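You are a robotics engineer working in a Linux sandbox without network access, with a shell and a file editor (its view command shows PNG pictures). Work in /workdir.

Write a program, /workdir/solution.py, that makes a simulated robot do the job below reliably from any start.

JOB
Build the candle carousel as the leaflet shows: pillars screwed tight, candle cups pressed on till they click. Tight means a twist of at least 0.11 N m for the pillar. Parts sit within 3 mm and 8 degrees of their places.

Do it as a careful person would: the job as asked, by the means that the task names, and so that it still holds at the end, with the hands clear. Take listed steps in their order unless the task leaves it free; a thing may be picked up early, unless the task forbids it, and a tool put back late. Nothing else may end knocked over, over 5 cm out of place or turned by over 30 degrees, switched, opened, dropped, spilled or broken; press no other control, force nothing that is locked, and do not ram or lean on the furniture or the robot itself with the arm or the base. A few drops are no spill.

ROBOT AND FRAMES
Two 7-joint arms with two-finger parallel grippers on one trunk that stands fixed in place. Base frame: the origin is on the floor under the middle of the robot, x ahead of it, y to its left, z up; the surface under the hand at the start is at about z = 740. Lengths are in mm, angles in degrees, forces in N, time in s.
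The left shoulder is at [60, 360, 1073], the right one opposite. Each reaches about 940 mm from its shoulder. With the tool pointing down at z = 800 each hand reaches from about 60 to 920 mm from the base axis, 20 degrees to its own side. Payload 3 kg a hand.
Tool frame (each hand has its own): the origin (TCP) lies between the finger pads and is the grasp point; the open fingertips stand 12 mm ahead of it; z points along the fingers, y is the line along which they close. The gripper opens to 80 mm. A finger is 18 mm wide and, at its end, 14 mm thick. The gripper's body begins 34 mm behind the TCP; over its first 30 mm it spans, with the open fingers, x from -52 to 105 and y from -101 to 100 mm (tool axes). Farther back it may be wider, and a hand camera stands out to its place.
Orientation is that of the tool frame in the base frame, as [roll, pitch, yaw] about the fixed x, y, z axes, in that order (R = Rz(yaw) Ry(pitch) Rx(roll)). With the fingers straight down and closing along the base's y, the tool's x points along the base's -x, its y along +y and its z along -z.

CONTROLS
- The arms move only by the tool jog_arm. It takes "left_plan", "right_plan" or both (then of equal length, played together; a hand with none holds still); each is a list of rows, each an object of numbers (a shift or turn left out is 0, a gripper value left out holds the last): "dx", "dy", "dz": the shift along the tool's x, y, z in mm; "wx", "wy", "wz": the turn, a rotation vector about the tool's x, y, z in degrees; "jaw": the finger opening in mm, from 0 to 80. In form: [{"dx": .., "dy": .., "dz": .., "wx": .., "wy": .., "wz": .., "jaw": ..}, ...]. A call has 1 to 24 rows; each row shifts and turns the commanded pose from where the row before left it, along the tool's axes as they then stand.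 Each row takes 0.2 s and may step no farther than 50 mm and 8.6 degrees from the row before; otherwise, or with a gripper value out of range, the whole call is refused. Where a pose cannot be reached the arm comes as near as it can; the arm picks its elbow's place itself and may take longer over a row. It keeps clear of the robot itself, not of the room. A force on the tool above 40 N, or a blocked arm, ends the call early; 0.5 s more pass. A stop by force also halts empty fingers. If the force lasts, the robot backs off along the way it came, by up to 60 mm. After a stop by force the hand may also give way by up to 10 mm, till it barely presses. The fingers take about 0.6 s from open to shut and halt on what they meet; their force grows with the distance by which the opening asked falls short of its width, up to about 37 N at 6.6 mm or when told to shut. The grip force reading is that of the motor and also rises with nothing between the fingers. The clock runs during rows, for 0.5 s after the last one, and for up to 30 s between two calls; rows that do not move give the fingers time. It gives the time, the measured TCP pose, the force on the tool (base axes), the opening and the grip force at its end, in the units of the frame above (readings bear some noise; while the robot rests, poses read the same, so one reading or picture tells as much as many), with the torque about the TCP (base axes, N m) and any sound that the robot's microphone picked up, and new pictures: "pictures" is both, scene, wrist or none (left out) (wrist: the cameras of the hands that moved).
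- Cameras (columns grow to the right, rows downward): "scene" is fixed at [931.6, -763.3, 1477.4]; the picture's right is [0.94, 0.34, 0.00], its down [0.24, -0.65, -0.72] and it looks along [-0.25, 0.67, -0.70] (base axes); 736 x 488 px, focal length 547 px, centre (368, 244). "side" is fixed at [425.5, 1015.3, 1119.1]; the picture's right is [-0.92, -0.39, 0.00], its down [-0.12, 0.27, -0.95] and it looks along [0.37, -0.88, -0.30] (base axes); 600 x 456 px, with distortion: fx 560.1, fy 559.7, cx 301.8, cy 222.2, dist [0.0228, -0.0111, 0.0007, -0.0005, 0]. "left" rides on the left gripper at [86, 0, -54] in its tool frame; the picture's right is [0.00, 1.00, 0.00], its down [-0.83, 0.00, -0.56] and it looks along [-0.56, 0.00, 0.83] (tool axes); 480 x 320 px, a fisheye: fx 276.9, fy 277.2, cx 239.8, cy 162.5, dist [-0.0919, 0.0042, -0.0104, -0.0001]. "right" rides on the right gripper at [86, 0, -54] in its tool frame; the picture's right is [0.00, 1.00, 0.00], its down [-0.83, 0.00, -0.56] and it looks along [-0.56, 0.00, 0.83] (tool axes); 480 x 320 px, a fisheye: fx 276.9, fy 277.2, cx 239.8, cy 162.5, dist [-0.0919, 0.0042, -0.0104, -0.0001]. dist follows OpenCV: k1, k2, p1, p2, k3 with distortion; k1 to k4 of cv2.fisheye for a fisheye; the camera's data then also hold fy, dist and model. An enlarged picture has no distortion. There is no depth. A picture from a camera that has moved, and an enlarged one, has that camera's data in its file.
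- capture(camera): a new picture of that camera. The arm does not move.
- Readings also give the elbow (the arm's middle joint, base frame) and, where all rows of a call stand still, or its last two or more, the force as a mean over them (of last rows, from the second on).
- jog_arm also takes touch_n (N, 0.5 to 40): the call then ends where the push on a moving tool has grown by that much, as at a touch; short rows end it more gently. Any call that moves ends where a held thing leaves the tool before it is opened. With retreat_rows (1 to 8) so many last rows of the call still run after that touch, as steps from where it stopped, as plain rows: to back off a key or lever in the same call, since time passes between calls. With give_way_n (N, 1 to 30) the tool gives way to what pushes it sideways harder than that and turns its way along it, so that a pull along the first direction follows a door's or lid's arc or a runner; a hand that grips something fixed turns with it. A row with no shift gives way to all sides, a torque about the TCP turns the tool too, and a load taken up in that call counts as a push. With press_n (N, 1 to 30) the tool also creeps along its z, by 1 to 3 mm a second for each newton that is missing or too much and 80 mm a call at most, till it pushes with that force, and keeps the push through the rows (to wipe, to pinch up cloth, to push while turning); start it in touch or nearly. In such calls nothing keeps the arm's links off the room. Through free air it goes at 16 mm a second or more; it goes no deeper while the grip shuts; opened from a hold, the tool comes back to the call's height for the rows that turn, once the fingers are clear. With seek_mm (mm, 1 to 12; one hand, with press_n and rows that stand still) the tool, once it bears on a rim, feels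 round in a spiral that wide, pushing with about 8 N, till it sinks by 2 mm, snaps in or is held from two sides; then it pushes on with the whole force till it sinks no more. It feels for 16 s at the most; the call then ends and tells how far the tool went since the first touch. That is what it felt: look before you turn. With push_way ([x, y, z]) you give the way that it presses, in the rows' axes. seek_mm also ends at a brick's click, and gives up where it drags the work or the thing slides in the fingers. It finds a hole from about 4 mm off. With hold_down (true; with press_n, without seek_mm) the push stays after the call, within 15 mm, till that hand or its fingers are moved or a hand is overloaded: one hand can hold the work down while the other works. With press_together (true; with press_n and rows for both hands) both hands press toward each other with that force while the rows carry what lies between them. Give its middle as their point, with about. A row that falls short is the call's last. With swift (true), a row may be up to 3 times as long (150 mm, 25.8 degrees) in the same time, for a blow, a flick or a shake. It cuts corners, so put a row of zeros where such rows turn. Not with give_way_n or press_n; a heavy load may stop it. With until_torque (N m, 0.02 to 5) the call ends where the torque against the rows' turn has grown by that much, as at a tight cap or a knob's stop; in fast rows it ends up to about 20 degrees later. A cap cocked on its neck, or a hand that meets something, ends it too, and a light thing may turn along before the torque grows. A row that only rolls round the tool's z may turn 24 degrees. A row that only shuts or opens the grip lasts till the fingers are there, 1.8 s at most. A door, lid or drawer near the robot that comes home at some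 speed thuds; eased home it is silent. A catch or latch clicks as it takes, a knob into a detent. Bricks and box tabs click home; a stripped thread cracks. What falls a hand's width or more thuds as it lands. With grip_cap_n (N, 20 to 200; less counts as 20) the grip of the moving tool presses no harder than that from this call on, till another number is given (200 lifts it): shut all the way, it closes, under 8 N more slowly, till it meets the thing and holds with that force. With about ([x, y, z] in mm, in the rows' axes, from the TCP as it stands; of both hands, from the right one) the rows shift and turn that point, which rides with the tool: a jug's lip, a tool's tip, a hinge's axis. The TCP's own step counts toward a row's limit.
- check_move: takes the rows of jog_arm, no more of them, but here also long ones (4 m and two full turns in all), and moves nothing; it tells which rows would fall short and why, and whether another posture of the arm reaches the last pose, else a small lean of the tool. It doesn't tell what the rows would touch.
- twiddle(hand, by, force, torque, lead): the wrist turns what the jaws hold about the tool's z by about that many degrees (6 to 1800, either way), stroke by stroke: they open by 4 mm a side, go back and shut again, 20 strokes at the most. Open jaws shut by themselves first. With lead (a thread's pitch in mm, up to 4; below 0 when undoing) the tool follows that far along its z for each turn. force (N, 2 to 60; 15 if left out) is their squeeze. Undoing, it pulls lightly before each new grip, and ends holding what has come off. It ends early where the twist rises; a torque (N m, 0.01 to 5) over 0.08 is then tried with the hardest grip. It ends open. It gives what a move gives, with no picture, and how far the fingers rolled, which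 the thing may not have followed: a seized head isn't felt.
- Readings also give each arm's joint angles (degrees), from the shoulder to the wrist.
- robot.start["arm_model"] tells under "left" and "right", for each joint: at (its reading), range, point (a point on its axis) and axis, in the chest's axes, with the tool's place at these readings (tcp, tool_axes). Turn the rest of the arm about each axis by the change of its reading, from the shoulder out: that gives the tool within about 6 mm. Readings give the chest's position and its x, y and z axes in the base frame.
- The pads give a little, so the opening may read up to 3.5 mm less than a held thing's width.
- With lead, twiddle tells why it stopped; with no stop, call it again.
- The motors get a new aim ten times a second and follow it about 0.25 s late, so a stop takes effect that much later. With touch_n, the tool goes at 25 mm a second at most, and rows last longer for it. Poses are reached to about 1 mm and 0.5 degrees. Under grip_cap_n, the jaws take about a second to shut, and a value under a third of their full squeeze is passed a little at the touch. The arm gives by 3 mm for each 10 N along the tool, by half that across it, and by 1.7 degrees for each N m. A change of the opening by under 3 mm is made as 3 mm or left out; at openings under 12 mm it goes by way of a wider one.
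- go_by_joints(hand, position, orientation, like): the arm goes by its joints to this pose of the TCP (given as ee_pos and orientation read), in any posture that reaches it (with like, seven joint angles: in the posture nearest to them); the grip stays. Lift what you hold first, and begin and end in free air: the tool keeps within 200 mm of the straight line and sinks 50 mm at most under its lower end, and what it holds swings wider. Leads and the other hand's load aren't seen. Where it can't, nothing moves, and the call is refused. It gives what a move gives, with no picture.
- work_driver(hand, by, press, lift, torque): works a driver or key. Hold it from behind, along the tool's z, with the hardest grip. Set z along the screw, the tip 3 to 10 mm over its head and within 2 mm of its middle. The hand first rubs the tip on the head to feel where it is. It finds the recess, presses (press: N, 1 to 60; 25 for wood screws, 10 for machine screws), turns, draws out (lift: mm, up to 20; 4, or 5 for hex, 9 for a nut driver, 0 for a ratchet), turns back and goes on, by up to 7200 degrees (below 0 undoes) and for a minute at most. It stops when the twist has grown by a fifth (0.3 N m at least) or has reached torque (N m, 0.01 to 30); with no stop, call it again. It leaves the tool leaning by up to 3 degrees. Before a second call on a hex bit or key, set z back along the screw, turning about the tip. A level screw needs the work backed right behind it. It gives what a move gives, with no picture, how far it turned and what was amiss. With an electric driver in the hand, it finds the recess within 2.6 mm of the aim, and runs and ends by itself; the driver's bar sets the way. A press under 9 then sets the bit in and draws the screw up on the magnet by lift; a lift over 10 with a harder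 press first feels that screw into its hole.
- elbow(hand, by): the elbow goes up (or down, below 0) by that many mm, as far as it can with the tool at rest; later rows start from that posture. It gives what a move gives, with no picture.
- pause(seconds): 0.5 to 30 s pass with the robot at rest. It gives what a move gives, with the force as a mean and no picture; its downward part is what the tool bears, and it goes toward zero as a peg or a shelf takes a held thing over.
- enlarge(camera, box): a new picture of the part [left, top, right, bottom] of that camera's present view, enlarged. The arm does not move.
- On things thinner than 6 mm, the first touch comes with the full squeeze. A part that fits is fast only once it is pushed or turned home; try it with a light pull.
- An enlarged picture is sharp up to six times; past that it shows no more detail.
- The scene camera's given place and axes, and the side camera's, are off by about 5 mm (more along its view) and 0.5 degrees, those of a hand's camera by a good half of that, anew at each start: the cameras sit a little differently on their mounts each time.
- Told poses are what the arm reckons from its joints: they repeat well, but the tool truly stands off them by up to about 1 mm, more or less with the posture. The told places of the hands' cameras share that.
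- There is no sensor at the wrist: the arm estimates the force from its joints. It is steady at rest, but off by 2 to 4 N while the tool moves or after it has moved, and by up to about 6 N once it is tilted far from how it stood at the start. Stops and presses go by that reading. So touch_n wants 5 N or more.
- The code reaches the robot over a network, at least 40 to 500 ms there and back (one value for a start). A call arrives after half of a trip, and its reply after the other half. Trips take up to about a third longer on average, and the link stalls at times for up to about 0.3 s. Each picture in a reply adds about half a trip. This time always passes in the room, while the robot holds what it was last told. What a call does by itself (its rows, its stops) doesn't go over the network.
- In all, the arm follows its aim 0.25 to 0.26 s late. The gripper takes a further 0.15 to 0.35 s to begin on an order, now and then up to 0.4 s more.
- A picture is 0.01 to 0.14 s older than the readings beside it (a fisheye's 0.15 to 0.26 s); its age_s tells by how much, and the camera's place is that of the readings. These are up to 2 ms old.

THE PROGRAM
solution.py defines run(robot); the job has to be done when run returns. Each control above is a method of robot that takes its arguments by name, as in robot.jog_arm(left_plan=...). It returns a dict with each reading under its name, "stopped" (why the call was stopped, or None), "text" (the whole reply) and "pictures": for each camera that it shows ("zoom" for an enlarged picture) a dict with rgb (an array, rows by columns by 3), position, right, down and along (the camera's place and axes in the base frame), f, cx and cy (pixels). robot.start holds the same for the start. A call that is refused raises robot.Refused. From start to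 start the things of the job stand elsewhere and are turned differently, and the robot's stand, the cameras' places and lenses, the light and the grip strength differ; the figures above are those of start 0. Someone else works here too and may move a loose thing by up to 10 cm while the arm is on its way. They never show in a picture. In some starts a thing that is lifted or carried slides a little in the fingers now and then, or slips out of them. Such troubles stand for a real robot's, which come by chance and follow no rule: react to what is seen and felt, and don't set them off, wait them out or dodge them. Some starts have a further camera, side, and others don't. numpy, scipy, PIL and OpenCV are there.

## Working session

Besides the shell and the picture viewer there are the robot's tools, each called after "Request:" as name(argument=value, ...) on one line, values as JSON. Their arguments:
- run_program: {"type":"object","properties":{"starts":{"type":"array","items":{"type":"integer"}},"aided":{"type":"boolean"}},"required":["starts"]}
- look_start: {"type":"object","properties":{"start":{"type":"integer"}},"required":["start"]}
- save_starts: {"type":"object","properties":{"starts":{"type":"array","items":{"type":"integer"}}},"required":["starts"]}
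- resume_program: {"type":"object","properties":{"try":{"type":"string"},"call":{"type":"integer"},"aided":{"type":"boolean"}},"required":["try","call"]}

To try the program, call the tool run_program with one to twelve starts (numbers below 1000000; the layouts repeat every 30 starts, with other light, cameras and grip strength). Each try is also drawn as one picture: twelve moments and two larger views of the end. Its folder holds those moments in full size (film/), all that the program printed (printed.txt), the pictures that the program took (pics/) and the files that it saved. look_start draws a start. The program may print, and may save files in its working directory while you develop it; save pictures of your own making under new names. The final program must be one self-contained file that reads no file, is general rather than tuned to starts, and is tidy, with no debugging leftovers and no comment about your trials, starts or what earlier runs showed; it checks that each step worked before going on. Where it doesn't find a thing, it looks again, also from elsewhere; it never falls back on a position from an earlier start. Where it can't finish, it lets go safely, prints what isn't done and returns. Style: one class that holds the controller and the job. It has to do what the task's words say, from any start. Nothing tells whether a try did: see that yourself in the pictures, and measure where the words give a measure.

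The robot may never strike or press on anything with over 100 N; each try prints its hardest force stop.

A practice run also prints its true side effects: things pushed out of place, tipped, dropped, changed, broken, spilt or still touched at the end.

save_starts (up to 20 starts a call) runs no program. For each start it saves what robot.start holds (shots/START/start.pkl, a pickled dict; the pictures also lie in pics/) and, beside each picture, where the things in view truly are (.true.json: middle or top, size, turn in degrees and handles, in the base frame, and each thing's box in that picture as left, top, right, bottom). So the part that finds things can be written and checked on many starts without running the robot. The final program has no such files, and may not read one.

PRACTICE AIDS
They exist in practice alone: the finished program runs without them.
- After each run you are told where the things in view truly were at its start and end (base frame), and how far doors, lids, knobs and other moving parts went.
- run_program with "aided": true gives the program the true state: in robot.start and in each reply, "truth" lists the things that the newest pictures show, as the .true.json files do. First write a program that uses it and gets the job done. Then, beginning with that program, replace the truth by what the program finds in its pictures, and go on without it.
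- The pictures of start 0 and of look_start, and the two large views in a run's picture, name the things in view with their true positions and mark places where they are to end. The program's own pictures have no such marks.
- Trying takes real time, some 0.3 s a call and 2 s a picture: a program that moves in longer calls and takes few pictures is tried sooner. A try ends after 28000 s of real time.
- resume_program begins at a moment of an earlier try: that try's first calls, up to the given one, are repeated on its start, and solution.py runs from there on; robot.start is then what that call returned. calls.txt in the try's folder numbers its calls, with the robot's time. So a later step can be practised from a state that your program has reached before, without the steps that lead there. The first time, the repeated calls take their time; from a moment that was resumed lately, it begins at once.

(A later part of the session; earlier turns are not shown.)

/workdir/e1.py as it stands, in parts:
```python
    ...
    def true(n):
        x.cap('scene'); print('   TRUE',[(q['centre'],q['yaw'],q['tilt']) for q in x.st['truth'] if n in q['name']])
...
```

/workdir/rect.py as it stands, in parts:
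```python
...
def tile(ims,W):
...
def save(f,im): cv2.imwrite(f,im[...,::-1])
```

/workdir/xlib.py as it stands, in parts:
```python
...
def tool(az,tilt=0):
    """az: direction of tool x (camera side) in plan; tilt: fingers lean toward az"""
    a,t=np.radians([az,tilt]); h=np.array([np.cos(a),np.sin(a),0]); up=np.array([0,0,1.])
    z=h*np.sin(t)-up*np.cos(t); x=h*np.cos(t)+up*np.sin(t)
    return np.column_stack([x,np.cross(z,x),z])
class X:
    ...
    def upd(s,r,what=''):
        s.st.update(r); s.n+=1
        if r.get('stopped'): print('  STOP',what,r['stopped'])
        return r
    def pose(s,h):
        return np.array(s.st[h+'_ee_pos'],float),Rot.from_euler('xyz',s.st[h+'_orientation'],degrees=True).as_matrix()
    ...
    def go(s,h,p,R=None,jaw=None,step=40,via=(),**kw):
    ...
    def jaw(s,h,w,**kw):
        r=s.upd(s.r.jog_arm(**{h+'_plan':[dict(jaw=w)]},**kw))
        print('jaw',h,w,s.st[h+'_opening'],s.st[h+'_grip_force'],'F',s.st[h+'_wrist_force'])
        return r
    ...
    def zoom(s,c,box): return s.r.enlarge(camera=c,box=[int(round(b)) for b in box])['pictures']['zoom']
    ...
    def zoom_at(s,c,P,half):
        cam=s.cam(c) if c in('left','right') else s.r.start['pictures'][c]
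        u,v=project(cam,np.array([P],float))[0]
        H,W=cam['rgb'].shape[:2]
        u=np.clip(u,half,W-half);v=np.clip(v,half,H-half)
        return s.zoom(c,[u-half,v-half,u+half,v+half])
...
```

View /workdir/pics/m0.png

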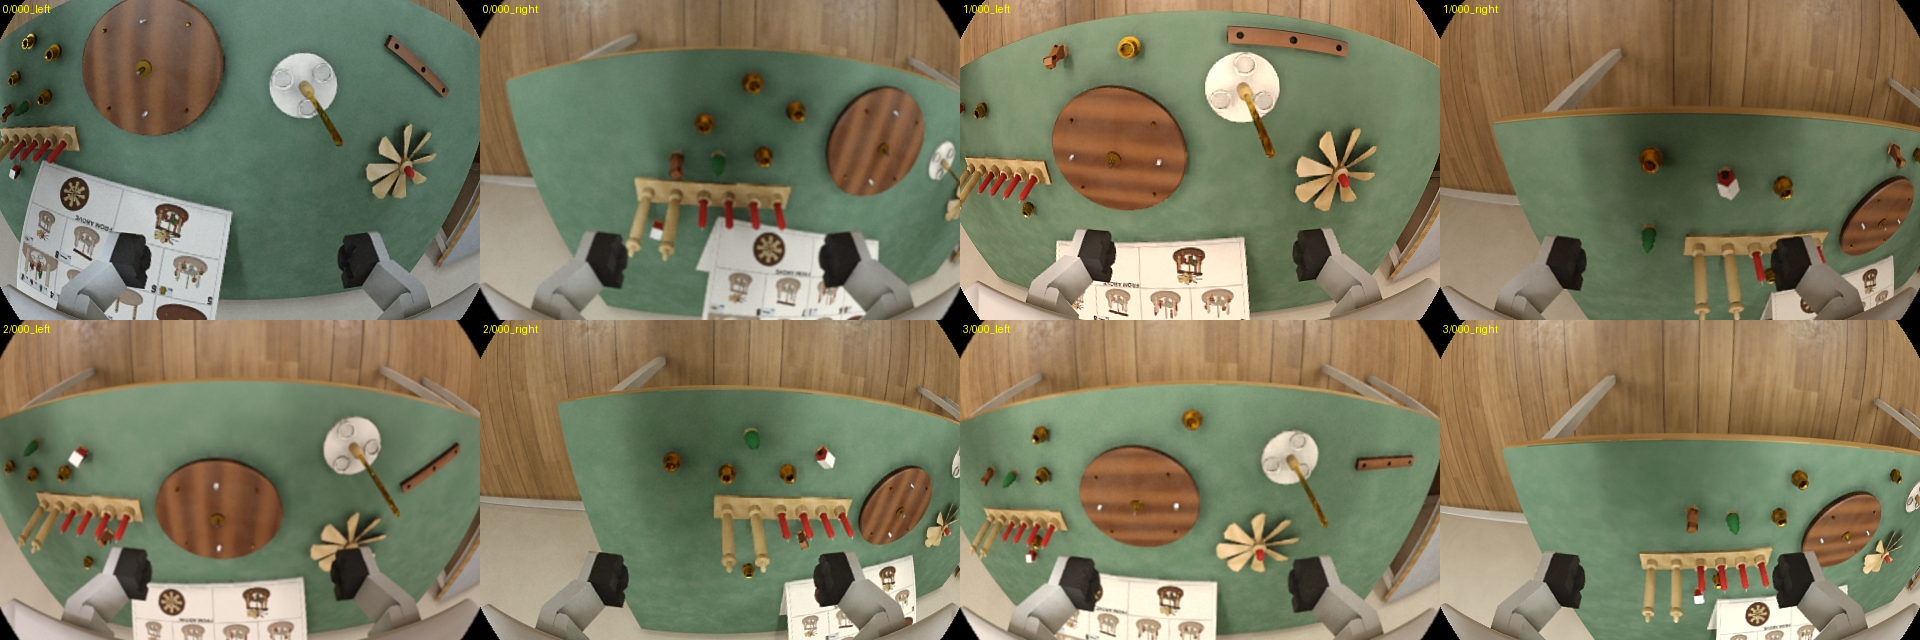

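View /workdir/pics/m1.png

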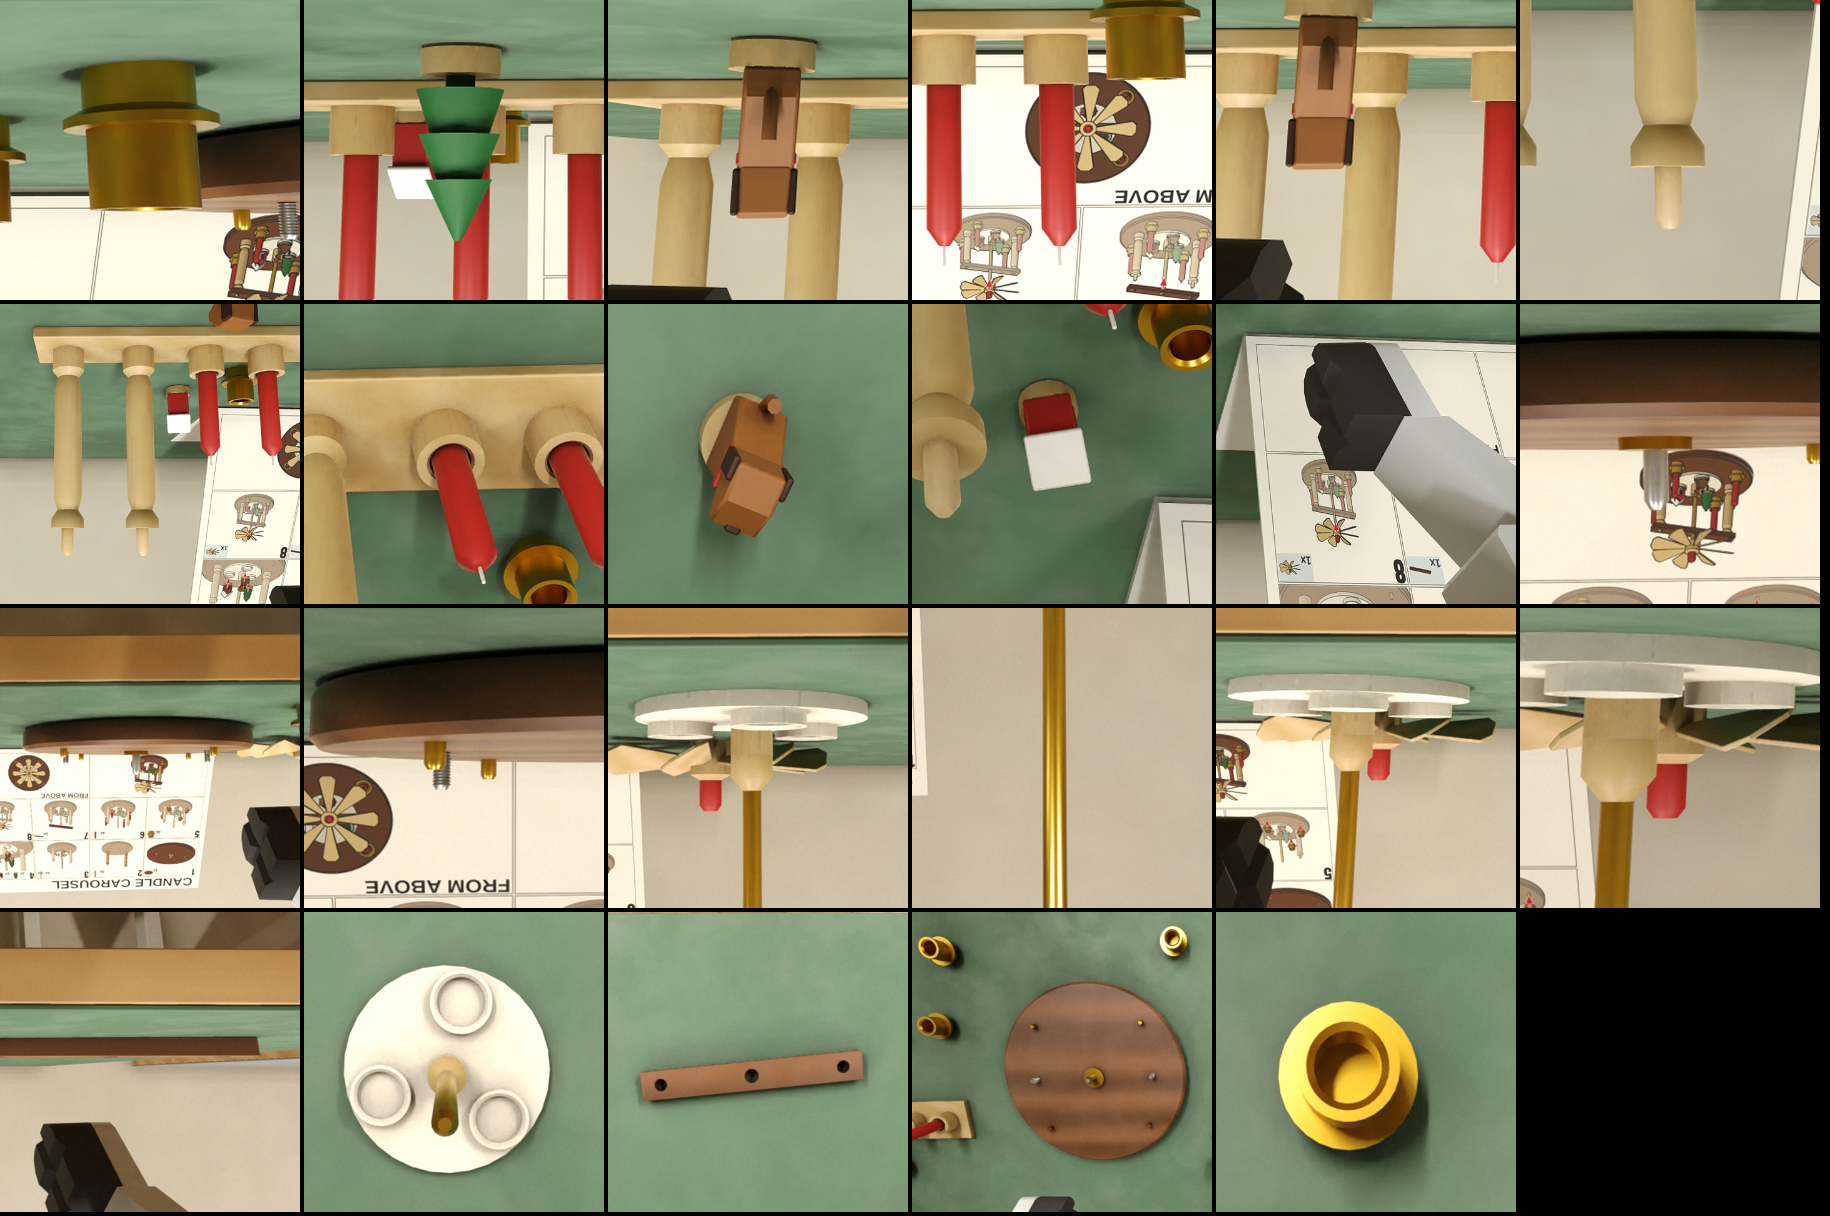

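View /workdir/pics/m2.png

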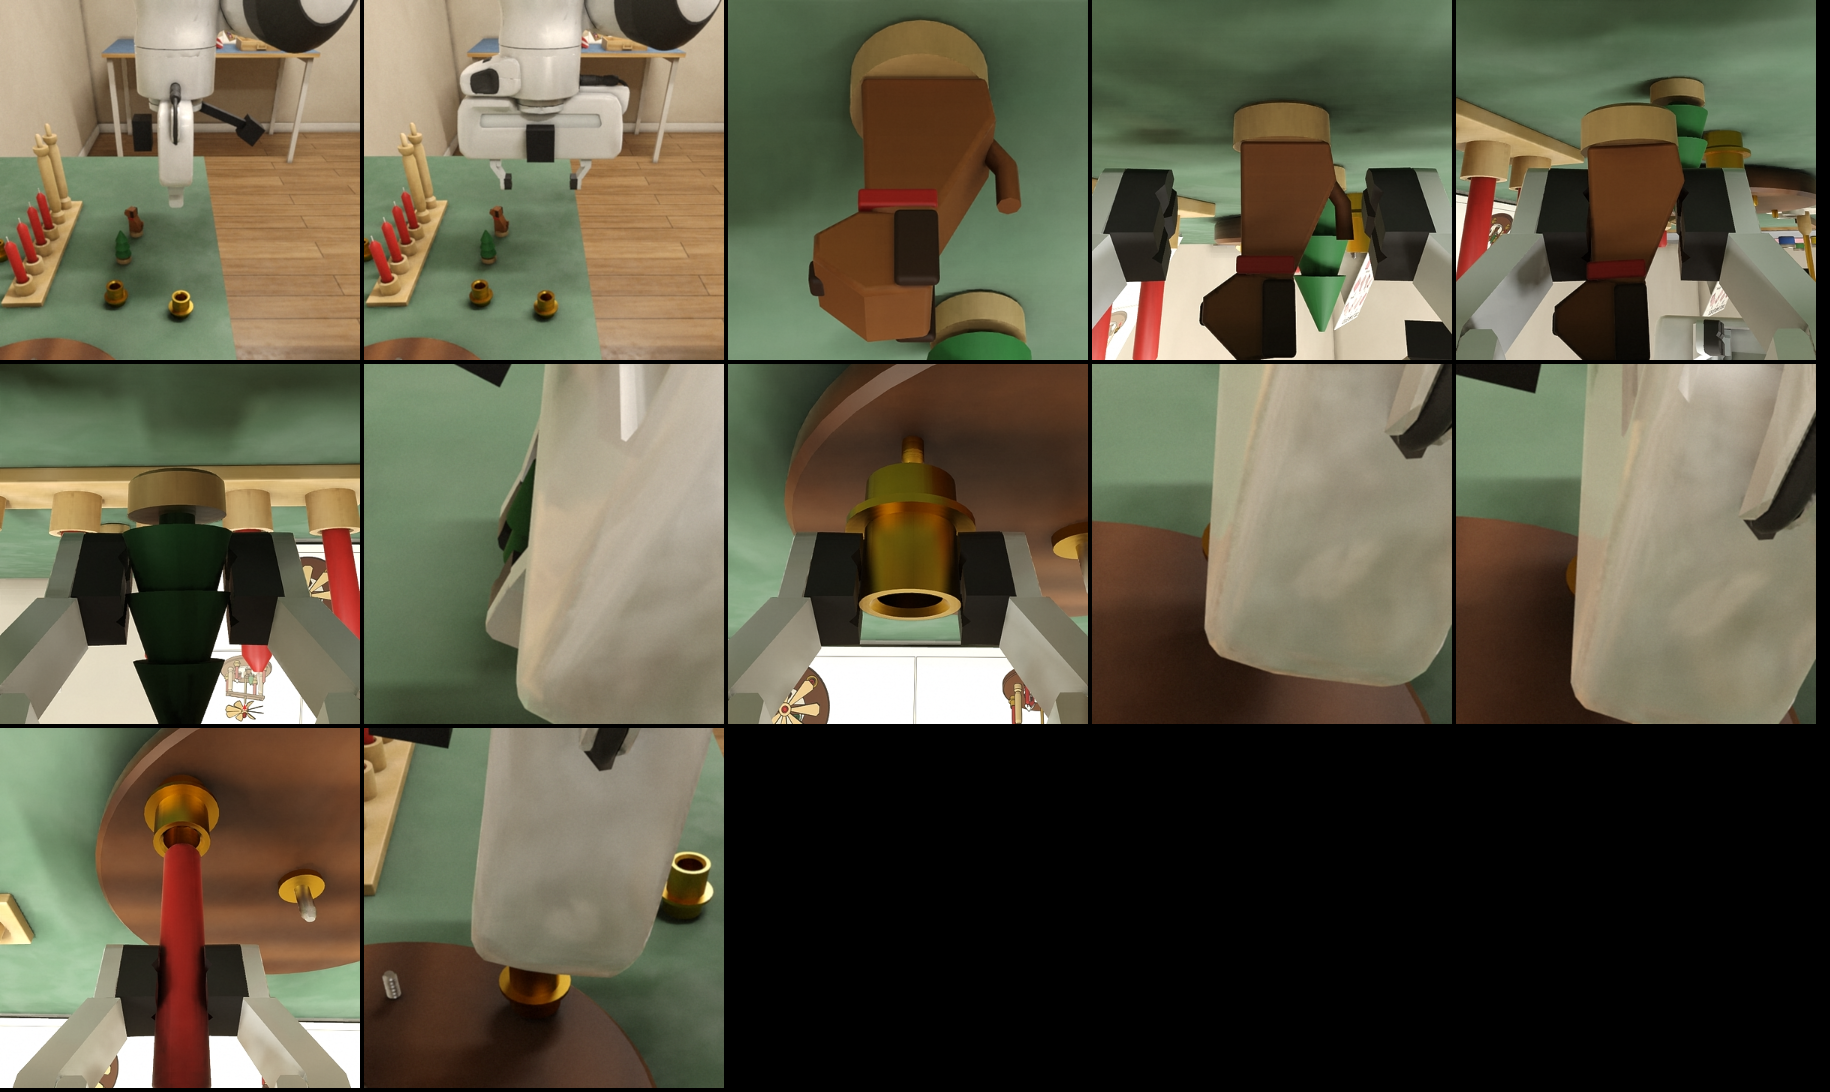

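```bash
cd /workdir && ls pics runs/00[345]*/ runs/00[345]*/pics | head -120; python3 -c "import matplotlib; print(matplotlib.__version__)"; python3 -c "import numba" ; which gcc g++ cc
```

```text
pics:
m0.png
m1.png
m2.png

runs/003_start3/:
calls.txt
film
film.png
pics
printed.txt
solution.py

runs/003_start3/pics:
000_left.json
000_left.png
000_right.json
000_right.png
000_scene.json
000_scene.png
000_side.json
000_side.png
001_zoom.json
001_zoom.png
002_zoom.json
002_zoom.png
003_zoom.json
003_zoom.png
004_zoom.json
004_zoom.png
005_zoom.json
005_zoom.png
006_zoom.json
006_zoom.png
007_zoom.json
007_zoom.png
008_zoom.json
008_zoom.png
009_zoom.json
009_zoom.png
010_zoom.json
010_zoom.png
011_zoom.json
011_zoom.png
012_zoom.json
012_zoom.png

runs/004_start3/:
calls.txt
film
film.png
pics
printed.txt
solution.py

runs/004_start3/pics:
000_left.json
000_left.png
000_right.json
000_right.png
000_scene.json
000_scene.png
000_side.json
000_side.png
004_zoom.json
004_zoom.png
006_zoom.json
006_zoom.png
008_zoom.json
008_zoom.png
011_zoom.json
011_zoom.png
013_zoom.json
013_zoom.png
015_zoom.json
015_zoom.png
019_right.json
019_right.png
021_right.json
021_right.png
023_zoom.json
023_zoom.png

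runs/005_start3/:
calls.txt
film
film.png
pics
printed.txt
solution.py

runs/005_start3/pics:
000_left.json
000_left.png
000_right.json
000_right.png
000_scene.json
000_scene.png
000_side.json
000_side.png
004_right.json
004_right.png
005_zoom.json
005_zoom.png
006_zoom.json
006_zoom.png
007_zoom.json
007_zoom.png
008_zoom.json
008_zoom.png
009_zoom.json
009_zoom.png
010_zoom.json
010_zoom.png
011_zoom.json
011_zoom.png
018_left.json
018_left.png
019_zoom.json
019_zoom.pngTraceback (most recent call last):
  File "<string>", line 1, in <module>
    import matplotlib; print(matplotlib.__version__)
    ^^^^^^^^^^^^^^^^^
ModuleNotFoundError: No module named 'matplotlib'
Traceback (most recent call last):
  File "<string>", line 1, in <module>
    import numba
ModuleNotFoundError: No module named 'numba'
which: no gcc in (/usr/local/sbin:/usr/local/bin:/usr/sbin:/usr/bin:/sbin:/bin)
which: no g++ in (/usr/local/sbin:/usr/local/bin:/usr/sbin:/usr/bin:/sbin:/bin)
which: no cc in (/usr/local/sbin:/usr/local/bin:/usr/sbin:/usr/bin:/sbin:/bin)
```

```bash
cd /workdir && cat > lay.py <<'E'
import json,glob,numpy as np
def truth(k):
    seen=[]
    for f in sorted(glob.glob(f'/workdir/shots/{k}/pics/*.true.json')):
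        for t in json.load(open(f))['things']:
            if not any(s['name']==t['name'] and np.linalg.norm(np.subtract(s['centre'],t['centre']))<3 for s in seen): seen.append(t)
    return seen
if __name__=='__main__':
    import cv2
    from rect import tile,save
    ims=[]
    for k in range(30):
        im=np.full((190,450,3),255,np.uint8); s=1/3
        P=lambda x,y:(int((660-y)*s),int((1050-x)*s))
        for sy in (360,-360): cv2.circle(im,P(60,sy),int(800*s),(200,200,200),1)
        cv2.line(im,P(530,700),P(530,-700),(0,0,0),1)
        T=truth(k)
        for t in T:
            x,y,_=t['centre'];n=t['name'];a=np.radians(t['yaw']);d=np.array([np.cos(a),np.sin(a)])
            if 'base' in n:
                cv2.circle(im,P(x,y),int(110*s),(120,70,30),1)
                for g in(-71,71): cv2.circle(im,P(x+g*d[0],y+g*d[1]),3,(0,0,0),-1)
            elif 'platter' in n: cv2.circle(im,P(x,y),int(50*s),(0,0,0),1)
            elif 'fan' in n: cv2.circle(im,P(x,y),int(85*s),(200,160,0),1)
            elif 'beam' in n: cv2.line(im,P(x-85*d[0],y-85*d[1]),P(x+85*d[0],y+85*d[1]),(120,70,30),7)
            elif 'cup' in n: cv2.circle(im,P(x,y),5,(220,170,0),-1)
            elif 'candle' in n: cv2.circle(im,P(x,y),3,(255,0,0),-1)
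            elif 'pillar' in n: cv2.circle(im,P(x,y),4,(0,0,0),-1)
            else:
                c=(0,150,0) if 'tree' in n else (255,0,255) if 'house' in n else (0,0,255)
                cv2.circle(im,P(x,y),4,c,-1); cv2.line(im,P(x,y),P(x+30*d[0],y+30*d[1]),c,1)
        cv2.putText(im,f'{k} n={len(T)}',(3,14),0,.5,(0,0,0),1); ims.append(im)
    save('pics/lay.png',tile(ims,1820))
E
python3 lay.py
```

```text
(no output)
```

View /workdir/pics/lay.png

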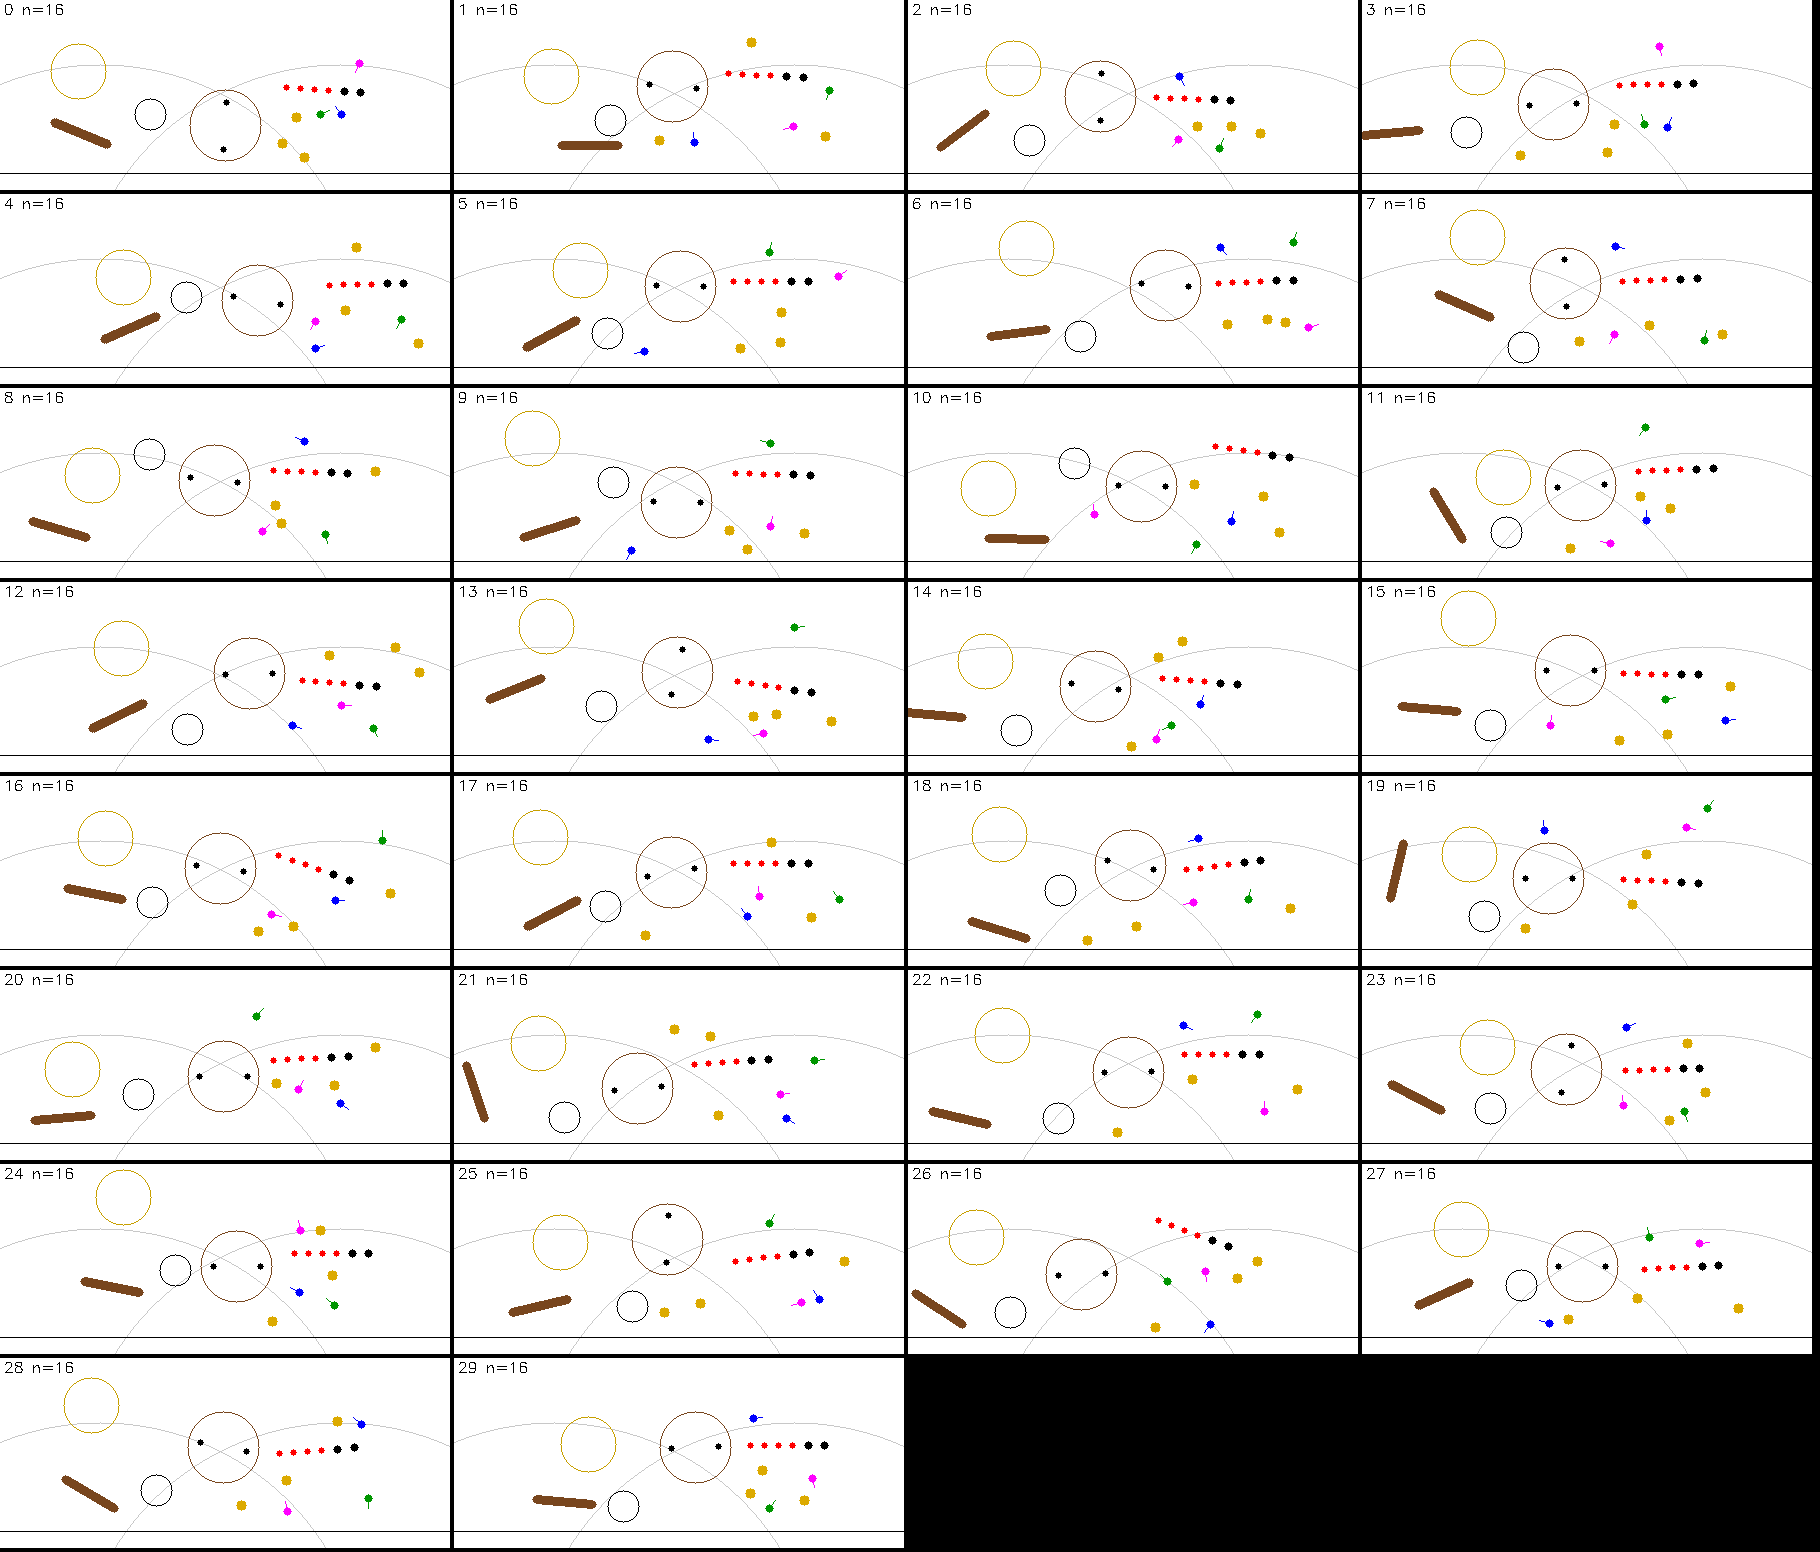

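```bash
cd /workdir && cat > e1.py <<'E'
import pickle
def run(robot):
    x=X(robot); S=[]; truth=list(robot.start['truth'])
    def keep(tag,h,pic,r=None):
        S.append(dict(tag=tag,hand=h,pic=pic,pose=x.pose(h),opening=x.st[h+'_opening'],joints=x.st[h+'_joint angles']))
        for t in (r or {}).get('truth',[]):
            if not any(q['name']==t['name'] and np.linalg.norm(np.subtract(q['centre'],t['centre']))<4 for q in truth): truth.append(t)
    def full(tag,h):
        r=x.upd(robot.capture(camera=h)); keep(tag,h,r['pictures'][h],r)
    def fingers(tag,h,w):
        p,R=x.pose(h)
        for s in ((-1,1) if w>40 else (0,)):
            keep(tag,h,x.zoom_at(h,p+R@[9,s*(w/2+6),-4],55 if s else 80))
    for h,s in (('left',1),('right',-1)):
        x.go(h,[620,s*330,1100],tool(180)); full('A',h); fingers('f80',h,80)
        x.go(h,[720,s*330,1050],tool(360,34),via=[([660,s*330,1100],tool(270))]); full('B',h)
        for b in ([0,0,240,240],[120,0,360,240],[240,0,480,240]): keep('Bz',h,x.zoom(h,b))
        for t in list(truth):
            if t['centre'][1]*s>-60 and not any(k in t['name'] for k in('red','pillar')):
                keep('z '+t['name'],h,x.zoom_at(h,t['centre'],max(40,max(t['size'])*.5)))
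        x.jaw(h,24); fingers('f24',h,24); x.jaw(h,80)
        if s>0: x.go(h,[500,500,1080],tool(270))
    h='right'
    c=min([t for t in truth if 'cup' in t['name']],key=lambda t:np.hypot(t['centre'][0]-600,t['centre'][1]+300))['centre']
    for az in (360,270,180,90):
        x.go(h,[c[0],c[1],915],tool(az),via=[([c[0],c[1],1000],tool(az))] if az==360 else []); keep('cal',h,x.zoom_at(h,c,40))
    x.go(h,[c[0],c[1],915],tool(180))
    print('fine')
    for d in ([0,0,0],[.3,0,0],[.3,0,0],[.3,0,0],[-.3,0,0],[-.3,0,0],[-1,0,0],[1,0,0],[0,.3,0],[0,.3,0],[0,-.3,0],[0,-1,0],[0,0,10],[0,0,10],[0,0,-10],[0,0,-10],[0,0,.5]):
        p,R=x.pose(h); x.upd(robot.jog_arm(right_plan=[dict(dx=d[0],dy=d[1],dz=d[2])])); q,Q=x.pose(h)
        print(d,np.round(R.T@(q-p),1),np.round(Rot.from_matrix(R.T@Q).as_rotvec(degrees=True),1),x.st[h+'_wrist_force'])
    pickle.dump(dict(S=S,truth=truth,cup=c,start={k:v for k,v in robot.start.items()}),open('data.pkl','wb'))
E
cat xlib.py e1.py > solution.py
```

```text
(no output)
```

Request:
run_program(starts=[30,31,32,34,37,42,44,49,51,54,55,56], aided=true)

```text
start 30: the program ran to its end; ended at 54 s after 62 calls; force stops 0; side effects: none; picture: runs/012_start30/film.png
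truly, at the start (base frame, mm): carousel base middle [673.0, -16.0, 761.0], turned 176.0 degrees; carousel platter middle [708.0, 209.0, 825.0], turned 103.0 degrees; dog figure middle [706.0, -363.0, 763.0], turned 32.0 degrees; doghouse figure middle [859.0, -418.0, 762.0], turned 158.0 degrees; fir tree figure middle [706.0, -300.0, 766.0], turned -66.0 degrees; crossbeam middle [650.0, 417.0, 746.0], turned -113.0 degrees; fan wheel middle [837.0, 426.0, 765.0], turned -32.0 degrees; red candle middle [787.0, -199.0, 786.0], turned -94.0 degrees; red candle middle [785.0, -241.0, 786.0], turned -94.0 degrees; red candle middle [782.0, -282.0, 786.0], turned -94.0 degrees; red candle middle [779.0, -324.0, 786.0], turned -94.0 degrees; pillar middle [776.0, -372.0, 819.0], turned -4.0 degrees; pillar middle [773.0, -422.0, 819.0], turned -4.0 degrees; candle cup middle [697.0, -230.0, 754.0], turned 150.0 degrees; candle cup middle [620.0, -188.0, 754.0], turned 42.0 degrees; candle cup middle [579.0, -253.0, 754.0], turned 61.0 degrees
truly, at the end (base frame, mm): carousel base middle [673.0, -16.0, 761.0], turned 176.0 degrees; carousel platter middle [708.0, 209.0, 825.0], turned 103.0 degrees; dog figure middle [706.0, -363.0, 763.0], turned 32.0 degrees; doghouse figure middle [859.0, -418.0, 762.0], turned 158.0 degrees; fir tree figure middle [706.0, -300.0, 766.0], turned -66.0 degrees; crossbeam middle [650.0, 417.0, 746.0], turned -113.0 degrees; fan wheel middle [837.0, 426.0, 765.0], turned -32.0 degrees; red candle middle [787.0, -199.0, 786.0], turned -94.0 degrees; red candle middle [785.0, -241.0, 786.0], turned -94.0 degrees; red candle middle [782.0, -282.0, 786.0], turned -94.0 degrees; red candle middle [779.0, -324.0, 786.0], turned -94.0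 degrees; pillar middle [776.0, -372.0, 819.0], turned -4.0 degrees; pillar middle [773.0, -422.0, 819.0], turned -4.0 degrees; candle cup middle [697.0, -230.0, 754.0], turned 150.0 degrees; candle cup middle [620.0, -188.0, 754.0], turned 42.0 degrees; candle cup middle [579.0, -253.0, 754.0], turned 61.0 degrees
-0.01, 0.13] j [76.5, 68.1, -97.4, 114.8, 89.4, 68.3, 118.8] t 8.4
jaw left 24 23.7 0.0 F [-0.8, -1.7, -1.2]
jaw left 80 80.0 0.1 F [-1.0, -1.6, -1.2]
go left [ 500  500 1080] err [0.4 0.2 0. ] [-0.2 -0.2 -0.3] F [-0.2, -1.0, -0.6] M [0.14, 0.17, 0.17] j [77.1, 57.0, -112.9, 129.6, 51.2, 84.6, 32.4] t 15.4
go right [ 620 -330 1100] err [0.  0.6 0.4] [-0.1  0.2  0. ] F [-0.1, -1.2, -2.5] M [-0.11, -0.01, 0.02] j [-1.4, 1.2, 4.6, 112.6, -0.2, 66.4, 3.3] t 16.9
go right [ 720 -330 1050] err [ 0.6 -1.1  0.3] [-0.  -0.3  0. ] F [-1.1, -2.2, -1.0] M [0.22, -0.18, 0.28] j [-11.3, 9.8, 13.3, 122.8, -11.9, 13.6, -168.3] t 22.5
jaw right 24 24.5 0.0 F [-1.3, -1.7, -1.2]
jaw right 80 79.5 0.0 F [-1.3, -1.7, -1.3]
go right [ 579. -253.  915.] err [-0.6  1.1 -0.2] [-0.1 -0.1  0.2] F [-2.3, -0.2, -1.3] M [-0.02, -0.35, 0.03] j [-6.7, 10.7, 18.4, 131.1, -5.5, 38.8, -164.6] t 28.8
go right [ 579. -253.  915.] err [-0.2 -1.4 -0.2] [ 0.1 -0.   0. ] F [-1.2, -1.5, -3.7] M [-0.01, -0.09, 0.06] j [1.7, 10.3, 9.7, 131.1, -2.6, 38.8, -76.6] t 31.9
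go right [ 579. -253.  915.] err [ 0.1  0.  -0.5] [ 0.1  0.1 -0.4] F [-1.9, 0.0, -1.4] M [-0.05, -0.13, 0.11] j [10.1, 10.3, 1.5, 130.9, -0.3, 38.9, 12.2] t 35.0
go right [ 579. -253.  915.] err [ 0.3  0.8 -0.1] [-0.2  0.1  0.1] F [-0.5, 0.6, -2.2] M [-0.2, -0.19, 0.05] j [18.6, 10.3, -6.8, 130.8, 1.7, 39.0, 100.5] t 38.1
go right [ 579. -253.  915.] err [ 0.2 -0.3 -0.1] [-0.1 -0.   0.3] F [-1.4, -1.3, -1.3] M [0.0, -0.13, 0.09] j [9.7, 10.2, 1.9, 131.0, -0.6, 38.8, 11.7] t 41.2
fine
[0, 0, 0] [-0.   0.1 -0. ] [-0.   0.   0.2] [-1.5, -1.2, -1.4]
[0.3, 0, 0] [0. 0. 0.] [0. 0. 0.] [-1.5, -1.4, -1.3]
[0.3, 0, 0] [ 0.9 -0.1 -0.1] [0. 0. 0.] [-1.1, -1.3, -1.7]
[0.3, 0, 0] [0.  0.  0.1] [0. 0. 0.] [-1.1, -1.3, -1.9]
[-0.3, 0, 0] [0. 0. 0.] [0. 0. 0.] [-1.1, -1.4, -1.8]
[-0.3, 0, 0] [0. 0. 0.] [0. 0. 0.] [-1.2, -1.3, -1.9]
[-1, 0, 0] [-0.9  0.2 -0. ] [0. 0. 0.] [-2.0, -1.0, -3.4]
[1, 0, 0] [ 0.  -0.  -0.1] [0. 0. 0.] [-2.0, -1.0, -3.5]
[0, 0.3, 0] [0. 0. 0.] [0. 0. 0.] [-2.0, -1.1, -3.5]
[0, 0.3, 0] [0. 0. 0.] [0. 0. 0.] [-1.9, -1.1, -3.5]
[0, -0.3, 0] [0. 0. 0.] [0. 0. 0.] [-2.1, -1.0, -3.6]
[0, -1, 0] [ 0.6 -1.4 -0.1] [-0.1 -0.  -0. ] [-2.8, -1.8, -3.7]
[0, 0, 10] [0.1 0.1 9.9] [0.1 0.  0. ] [0.3, -0.8, -2.4]
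[0, 0, 10] [-0.1  0.1 10.6] [0. 0. 0.] [-0.9, 1.0, -1.1]
[0, 0, -10] [ 0.  -0.1 -9.7] [0. 0. 0.] [0.2, 2.0, -2.6]
[0, 0, -10] [  0.2   0.2 -10.7] [0. 0. 0.] [-0.7, -1.2, -2.4]
[0, 0, 0.5] [-0.1  0.   0.2] [0. 0. 0.] [-0.7, -1.3, -2.3]

start 31: the program ran to its end; ended at 85 s after 63 calls; force stops 0; side effects: none; picture: runs/012_start31/film.png
truly, at the start (base frame, mm): carousel base middle [790.0, 4.0, 761.0], turned -95.0 degrees; carousel platter middle [689.0, 190.0, 825.0], turned -90.0 degrees; dog figure middle [623.0, -60.0, 763.0], turned 1.0 degrees; doghouse figure middle [670.0, -357.0, 762.0], turned 108.0 degrees; fir tree figure middle [779.0, -467.0, 766.0], turned 161.0 degrees; crossbeam middle [615.0, 252.0, 746.0], turned -90.0 degrees; fan wheel middle [821.0, 369.0, 765.0], turned -9.0 degrees; red candle middle [829.0, -163.0, 786.0], turned -93.0 degrees; red candle middle [827.0, -205.0, 786.0], turned -93.0 degrees; red candle middle [825.0, -247.0, 786.0], turned -93.0 degrees; red candle middle [823.0, -289.0, 786.0], turned -93.0 degrees; pillar middle [820.0, -337.0, 819.0], turned -3.0 degrees; pillar middle [818.0, -387.0, 819.0], turned -3.0 degrees; candle cup middle [628.0, 44.0, 754.0], turned -145.0 degrees; candle cup middle [922.0, -233.0, 754.0], turned 150.0 degrees; candle cup middle [641.0, -455.0, 754.0], turned -16.0 degrees
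truly, at the end (base frame, mm): carousel base middle [790.0, 4.0, 761.0], turned -95.0 degrees; carousel platter middle [689.0, 190.0, 825.0], turned -90.0 degrees; dog figure middle [623.0, -60.0, 763.0], turned 1.0 degrees; doghouse figure middle [670.0, -357.0, 762.0], turned 108.0 degrees; fir tree figure middle [779.0, -467.0, 766.0], turned 161.0 degrees; crossbeam middle [615.0, 252.0, 746.0], turned -90.0 degrees; fan wheel middle [821.0, 369.0, 765.0], turned -9.0 degrees; red candle middle [829.0, -163.0, 786.0], turned -93.0 degrees; red candle middle [827.0, -205.0, 786.0], turned -93.0 degrees; red candle middle [825.0, -247.0, 786.0], turned -93.0 degrees; red candle middle [823.0, -289.0, 786.0], turned -93.0 degrees; pillar middle [820.0, -337.0, 819.0], turned -3.0 degrees; pillar middle [818.0, -387.0, 819.0], turned -3.0 degrees; candle cup middle [628.0, 44.0, 754.0], turned -145.0 degrees; candle cup middle [922.0, -233.0, 754.0], turned 150.0 degrees; candle cup middle [641.0, -455.0, 754.0], turned -16.0 degrees
2, 1.6, -1.1] M [-0.15, -0.08, -0.06] j [77.1, 63.3, -95.4, 114.7, 86.0, 64.7, 118.8] t 10.0
jaw left 24 23.8 0.1 F [-1.0, 0.9, -1.1]
jaw left 80 80.0 0.1 F [-1.1, 0.8, -1.1]
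go left [ 500  500 1080] err [-0.2 -0.8 -0.3] [-0.  -0.2 -0.3] F [0.6, -1.6, -0.3] M [0.39, 0.1, 0.02] j [80.6, 51.5, -113.3, 130.4, 47.0, 80.2, 35.5] t 23.6
go right [ 620 -330 1100] err [ 0.2 -0.3  0.4] [-0.   0.2  0.1] F [0.0, 1.3, 0.0] M [-0.28, -0.06, 0.01] j [1.9, 1.2, 1.2, 112.6, 0.0, 66.4, 3.0] t 25.7
go right [ 720 -330 1050] err [-0.5  0.2  0.7] [-0.  -0.1  0. ] F [1.1, 0.9, 2.0] M [-0.34, 0.11, -0.03] j [-8.4, 9.5, 10.5, 123.0, -10.6, 13.7, -169.1] t 33.6
jaw right 24 23.8 0.1 F [-0.4, 1.9, 3.3]
jaw right 80 80.0 0.1 F [-0.4, 1.9, 3.4]
go right [ 641. -455.  915.] err [ 0.1  0.3 -0.3] [ 0.  -0.4  0.2] F [1.0, -0.2, 1.4] M [0.29, -0.1, 0.14] j [-17.7, 18.7, 8.7, 118.7, -4.0, 42.5, -186.8] t 48.3
go right [ 641. -455.  915.] err [-0.1  0.7 -0.3] [-0.1  0.4 -0.3] F [0.6, 0.4, 2.1] M [0.0, 0.08, 0.3] j [-6.1, 18.7, -3.1, 118.2, 1.2, 43.5, -99.6] t 52.5
go right [ 641. -455.  915.] err [ 0.6 -0.8 -0.5] [ 0.  -0.1  0. ] F [0.7, 0.1, 2.1] M [-0.05, 0.0, 0.18] j [7.4, 19.5, -17.3, 118.3, 8.4, 43.3, -15.1] t 56.5
go right [ 641. -455.  915.] err [-0.1 -0.1 -0.4] [0.1 0.1 0.3] F [1.4, -1.1, 1.4] M [0.02, 0.21, 0.2] j [19.7, 21.3, -30.0, 118.1, 15.2, 44.4, 70.1] t 60.7
go right [ 641. -455.  915.] err [-0.2  0.7 -0.4] [-0.   0.2  0. ] F [0.8, 1.2, 0.1] M [-0.23, 0.11, 0.37] j [5.8, 19.2, -15.5, 118.3, 7.4, 43.6, -14.2] t 64.8
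fine
[0, 0, 0] [ 0.1 -0.1  0. ] [0.1 0.  0.1] [0.1, 0.6, 0.3]
[0.3, 0, 0] [-0.   0.   0.1] [0. 0. 0.] [0.3, 0.5, 0.3]
[0.3, 0, 0] [0. 0. 0.] [0. 0. 0.] [0.2, 0.5, 0.3]
[0.3, 0, 0] [ 0.7 -0.  -0.2] [0. 0. 0.] [0.6, -1.0, 0.2]
[-0.3, 0, 0] [ 0.2 -0.   0.1] [0. 0. 0.] [0.5, -1.2, 0.1]
[-0.3, 0, 0] [-0.8 -0.2  0.3] [ 0.   0.1 -0. ] [-0.3, 0.1, 0.7]
[-1, 0, 0] [-1.  -0.1 -0.1] [0. 0. 0.] [-0.4, 0.5, 1.5]
[1, 0, 0] [ 1.   0.2 -0.3] [-0.  -0.1  0. ] [0.6, -0.2, 1.6]
[0, 0.3, 0] [-0.   0.   0.1] [0. 0. 0.] [0.7, -0.2, 1.6]
[0, 0.3, 0] [0. 0. 0.] [0. 0. 0.] [0.5, -0.1, 1.6]
[0, -0.3, 0] [0. 0. 0.] [0. 0. 0.] [0.8, -0.2, 1.6]
[0, -1, 0] [-0.  -0.9  0. ] [0. 0. 0.] [0.9, 0.4, 2.2]
[0, 0, 10] [-0.1  0.   9.5] [0. 0. 0.] [0.4, 0.6, 1.8]
[0, 0, 10] [-0.3  0.3  9.9] [0. 0. 0.] [-0.4, -1.1, 2.7]
[0, 0, -10] [ 0.5 -0.2 -9.1] [ 0.   0.1 -0. ] [0.9, -0.5, 0.3]
[0, 0, -10] [  0.2  -0.1 -10.1] [-0.  -0.1  0. ] [-0.2, 1.2, 1.8]
[0, 0, 0.5] [-0.1  0.1 -0.1] [0. 0. 0.] [-0.1, 1.2, 1.7]

start 32: the program ran to its end; ended at 66 s after 61 calls; force stops 0; side effects: none; picture: runs/012_start32/film.png
truly, at the start (base frame, mm): carousel base middle [760.0, 82.0, 761.0], turned 179.0 degrees; carousel platter middle [628.0, 297.0, 825.0], turned -57.0 degrees; dog figure middle [820.0, -154.0, 763.0], turned -148.0 degrees; doghouse figure middle [633.0, -151.0, 762.0], turned 141.0 degrees; fir tree figure middle [606.0, -273.0, 766.0], turned -24.0 degrees; crossbeam middle [658.0, 494.0, 746.0], turned -53.0 degrees; fan wheel middle [845.0, 345.0, 765.0], turned -169.0 degrees; red candle middle [758.0, -84.0, 786.0], turned -92.0 degrees; red candle middle [756.0, -126.0, 786.0], turned -92.0 degrees; red candle middle [754.0, -168.0, 786.0], turned -92.0 degrees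; red candle middle [753.0, -210.0, 786.0], turned -92.0 degrees; pillar middle [751.0, -258.0, 819.0], turned -2.0 degrees; pillar middle [749.0, -308.0, 819.0], turned -2.0 degrees; candle cup middle [671.0, -207.0, 754.0], turned 168.0 degrees; candle cup middle [649.0, -398.0, 754.0], turned 14.0 degrees; candle cup middle [672.0, -309.0, 754.0], turned -112.0 degrees
truly, at the end (base frame, mm): carousel base middle [760.0, 82.0, 761.0], turned 179.0 degrees; carousel platter middle [628.0, 297.0, 825.0], turned -57.0 degrees; dog figure middle [820.0, -154.0, 763.0], turned -148.0 degrees; doghouse figure middle [633.0, -151.0, 762.0], turned 141.0 degrees; fir tree figure middle [606.0, -273.0, 766.0], turned -24.0 degrees; crossbeam middle [658.0, 494.0, 746.0], turned -53.0 degrees; fan wheel middle [845.0, 345.0, 765.0], turned -169.0 degrees; red candle middle [758.0, -84.0, 786.0], turned -92.0 degrees; red candle middle [756.0, -126.0, 786.0], turned -92.0 degrees; red candle middle [754.0, -168.0, 786.0], turned -92.0 degrees; red candle middle [753.0, -210.0, 786.0], turned -92.0 degrees; pillar middle [751.0, -258.0, 819.0], turned -2.0 degrees; pillar middle [749.0, -308.0, 819.0], turned -2.0 degrees; candle cup middle [671.0, -207.0, 754.0], turned 168.0 degrees; candle cup middle [649.0, -398.0, 754.0], turned 14.0 degrees; candle cup middle [672.0, -309.0, 754.0], turned -112.0 degrees
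0.1, 1.0] M [-0.03, -0.22, -0.08] j [76.1, 70.0, -98.2, 114.7, 91.1, 70.2, 118.6] t 8.6
jaw left 24 23.9 0.0 F [-2.1, -0.7, 0.6]
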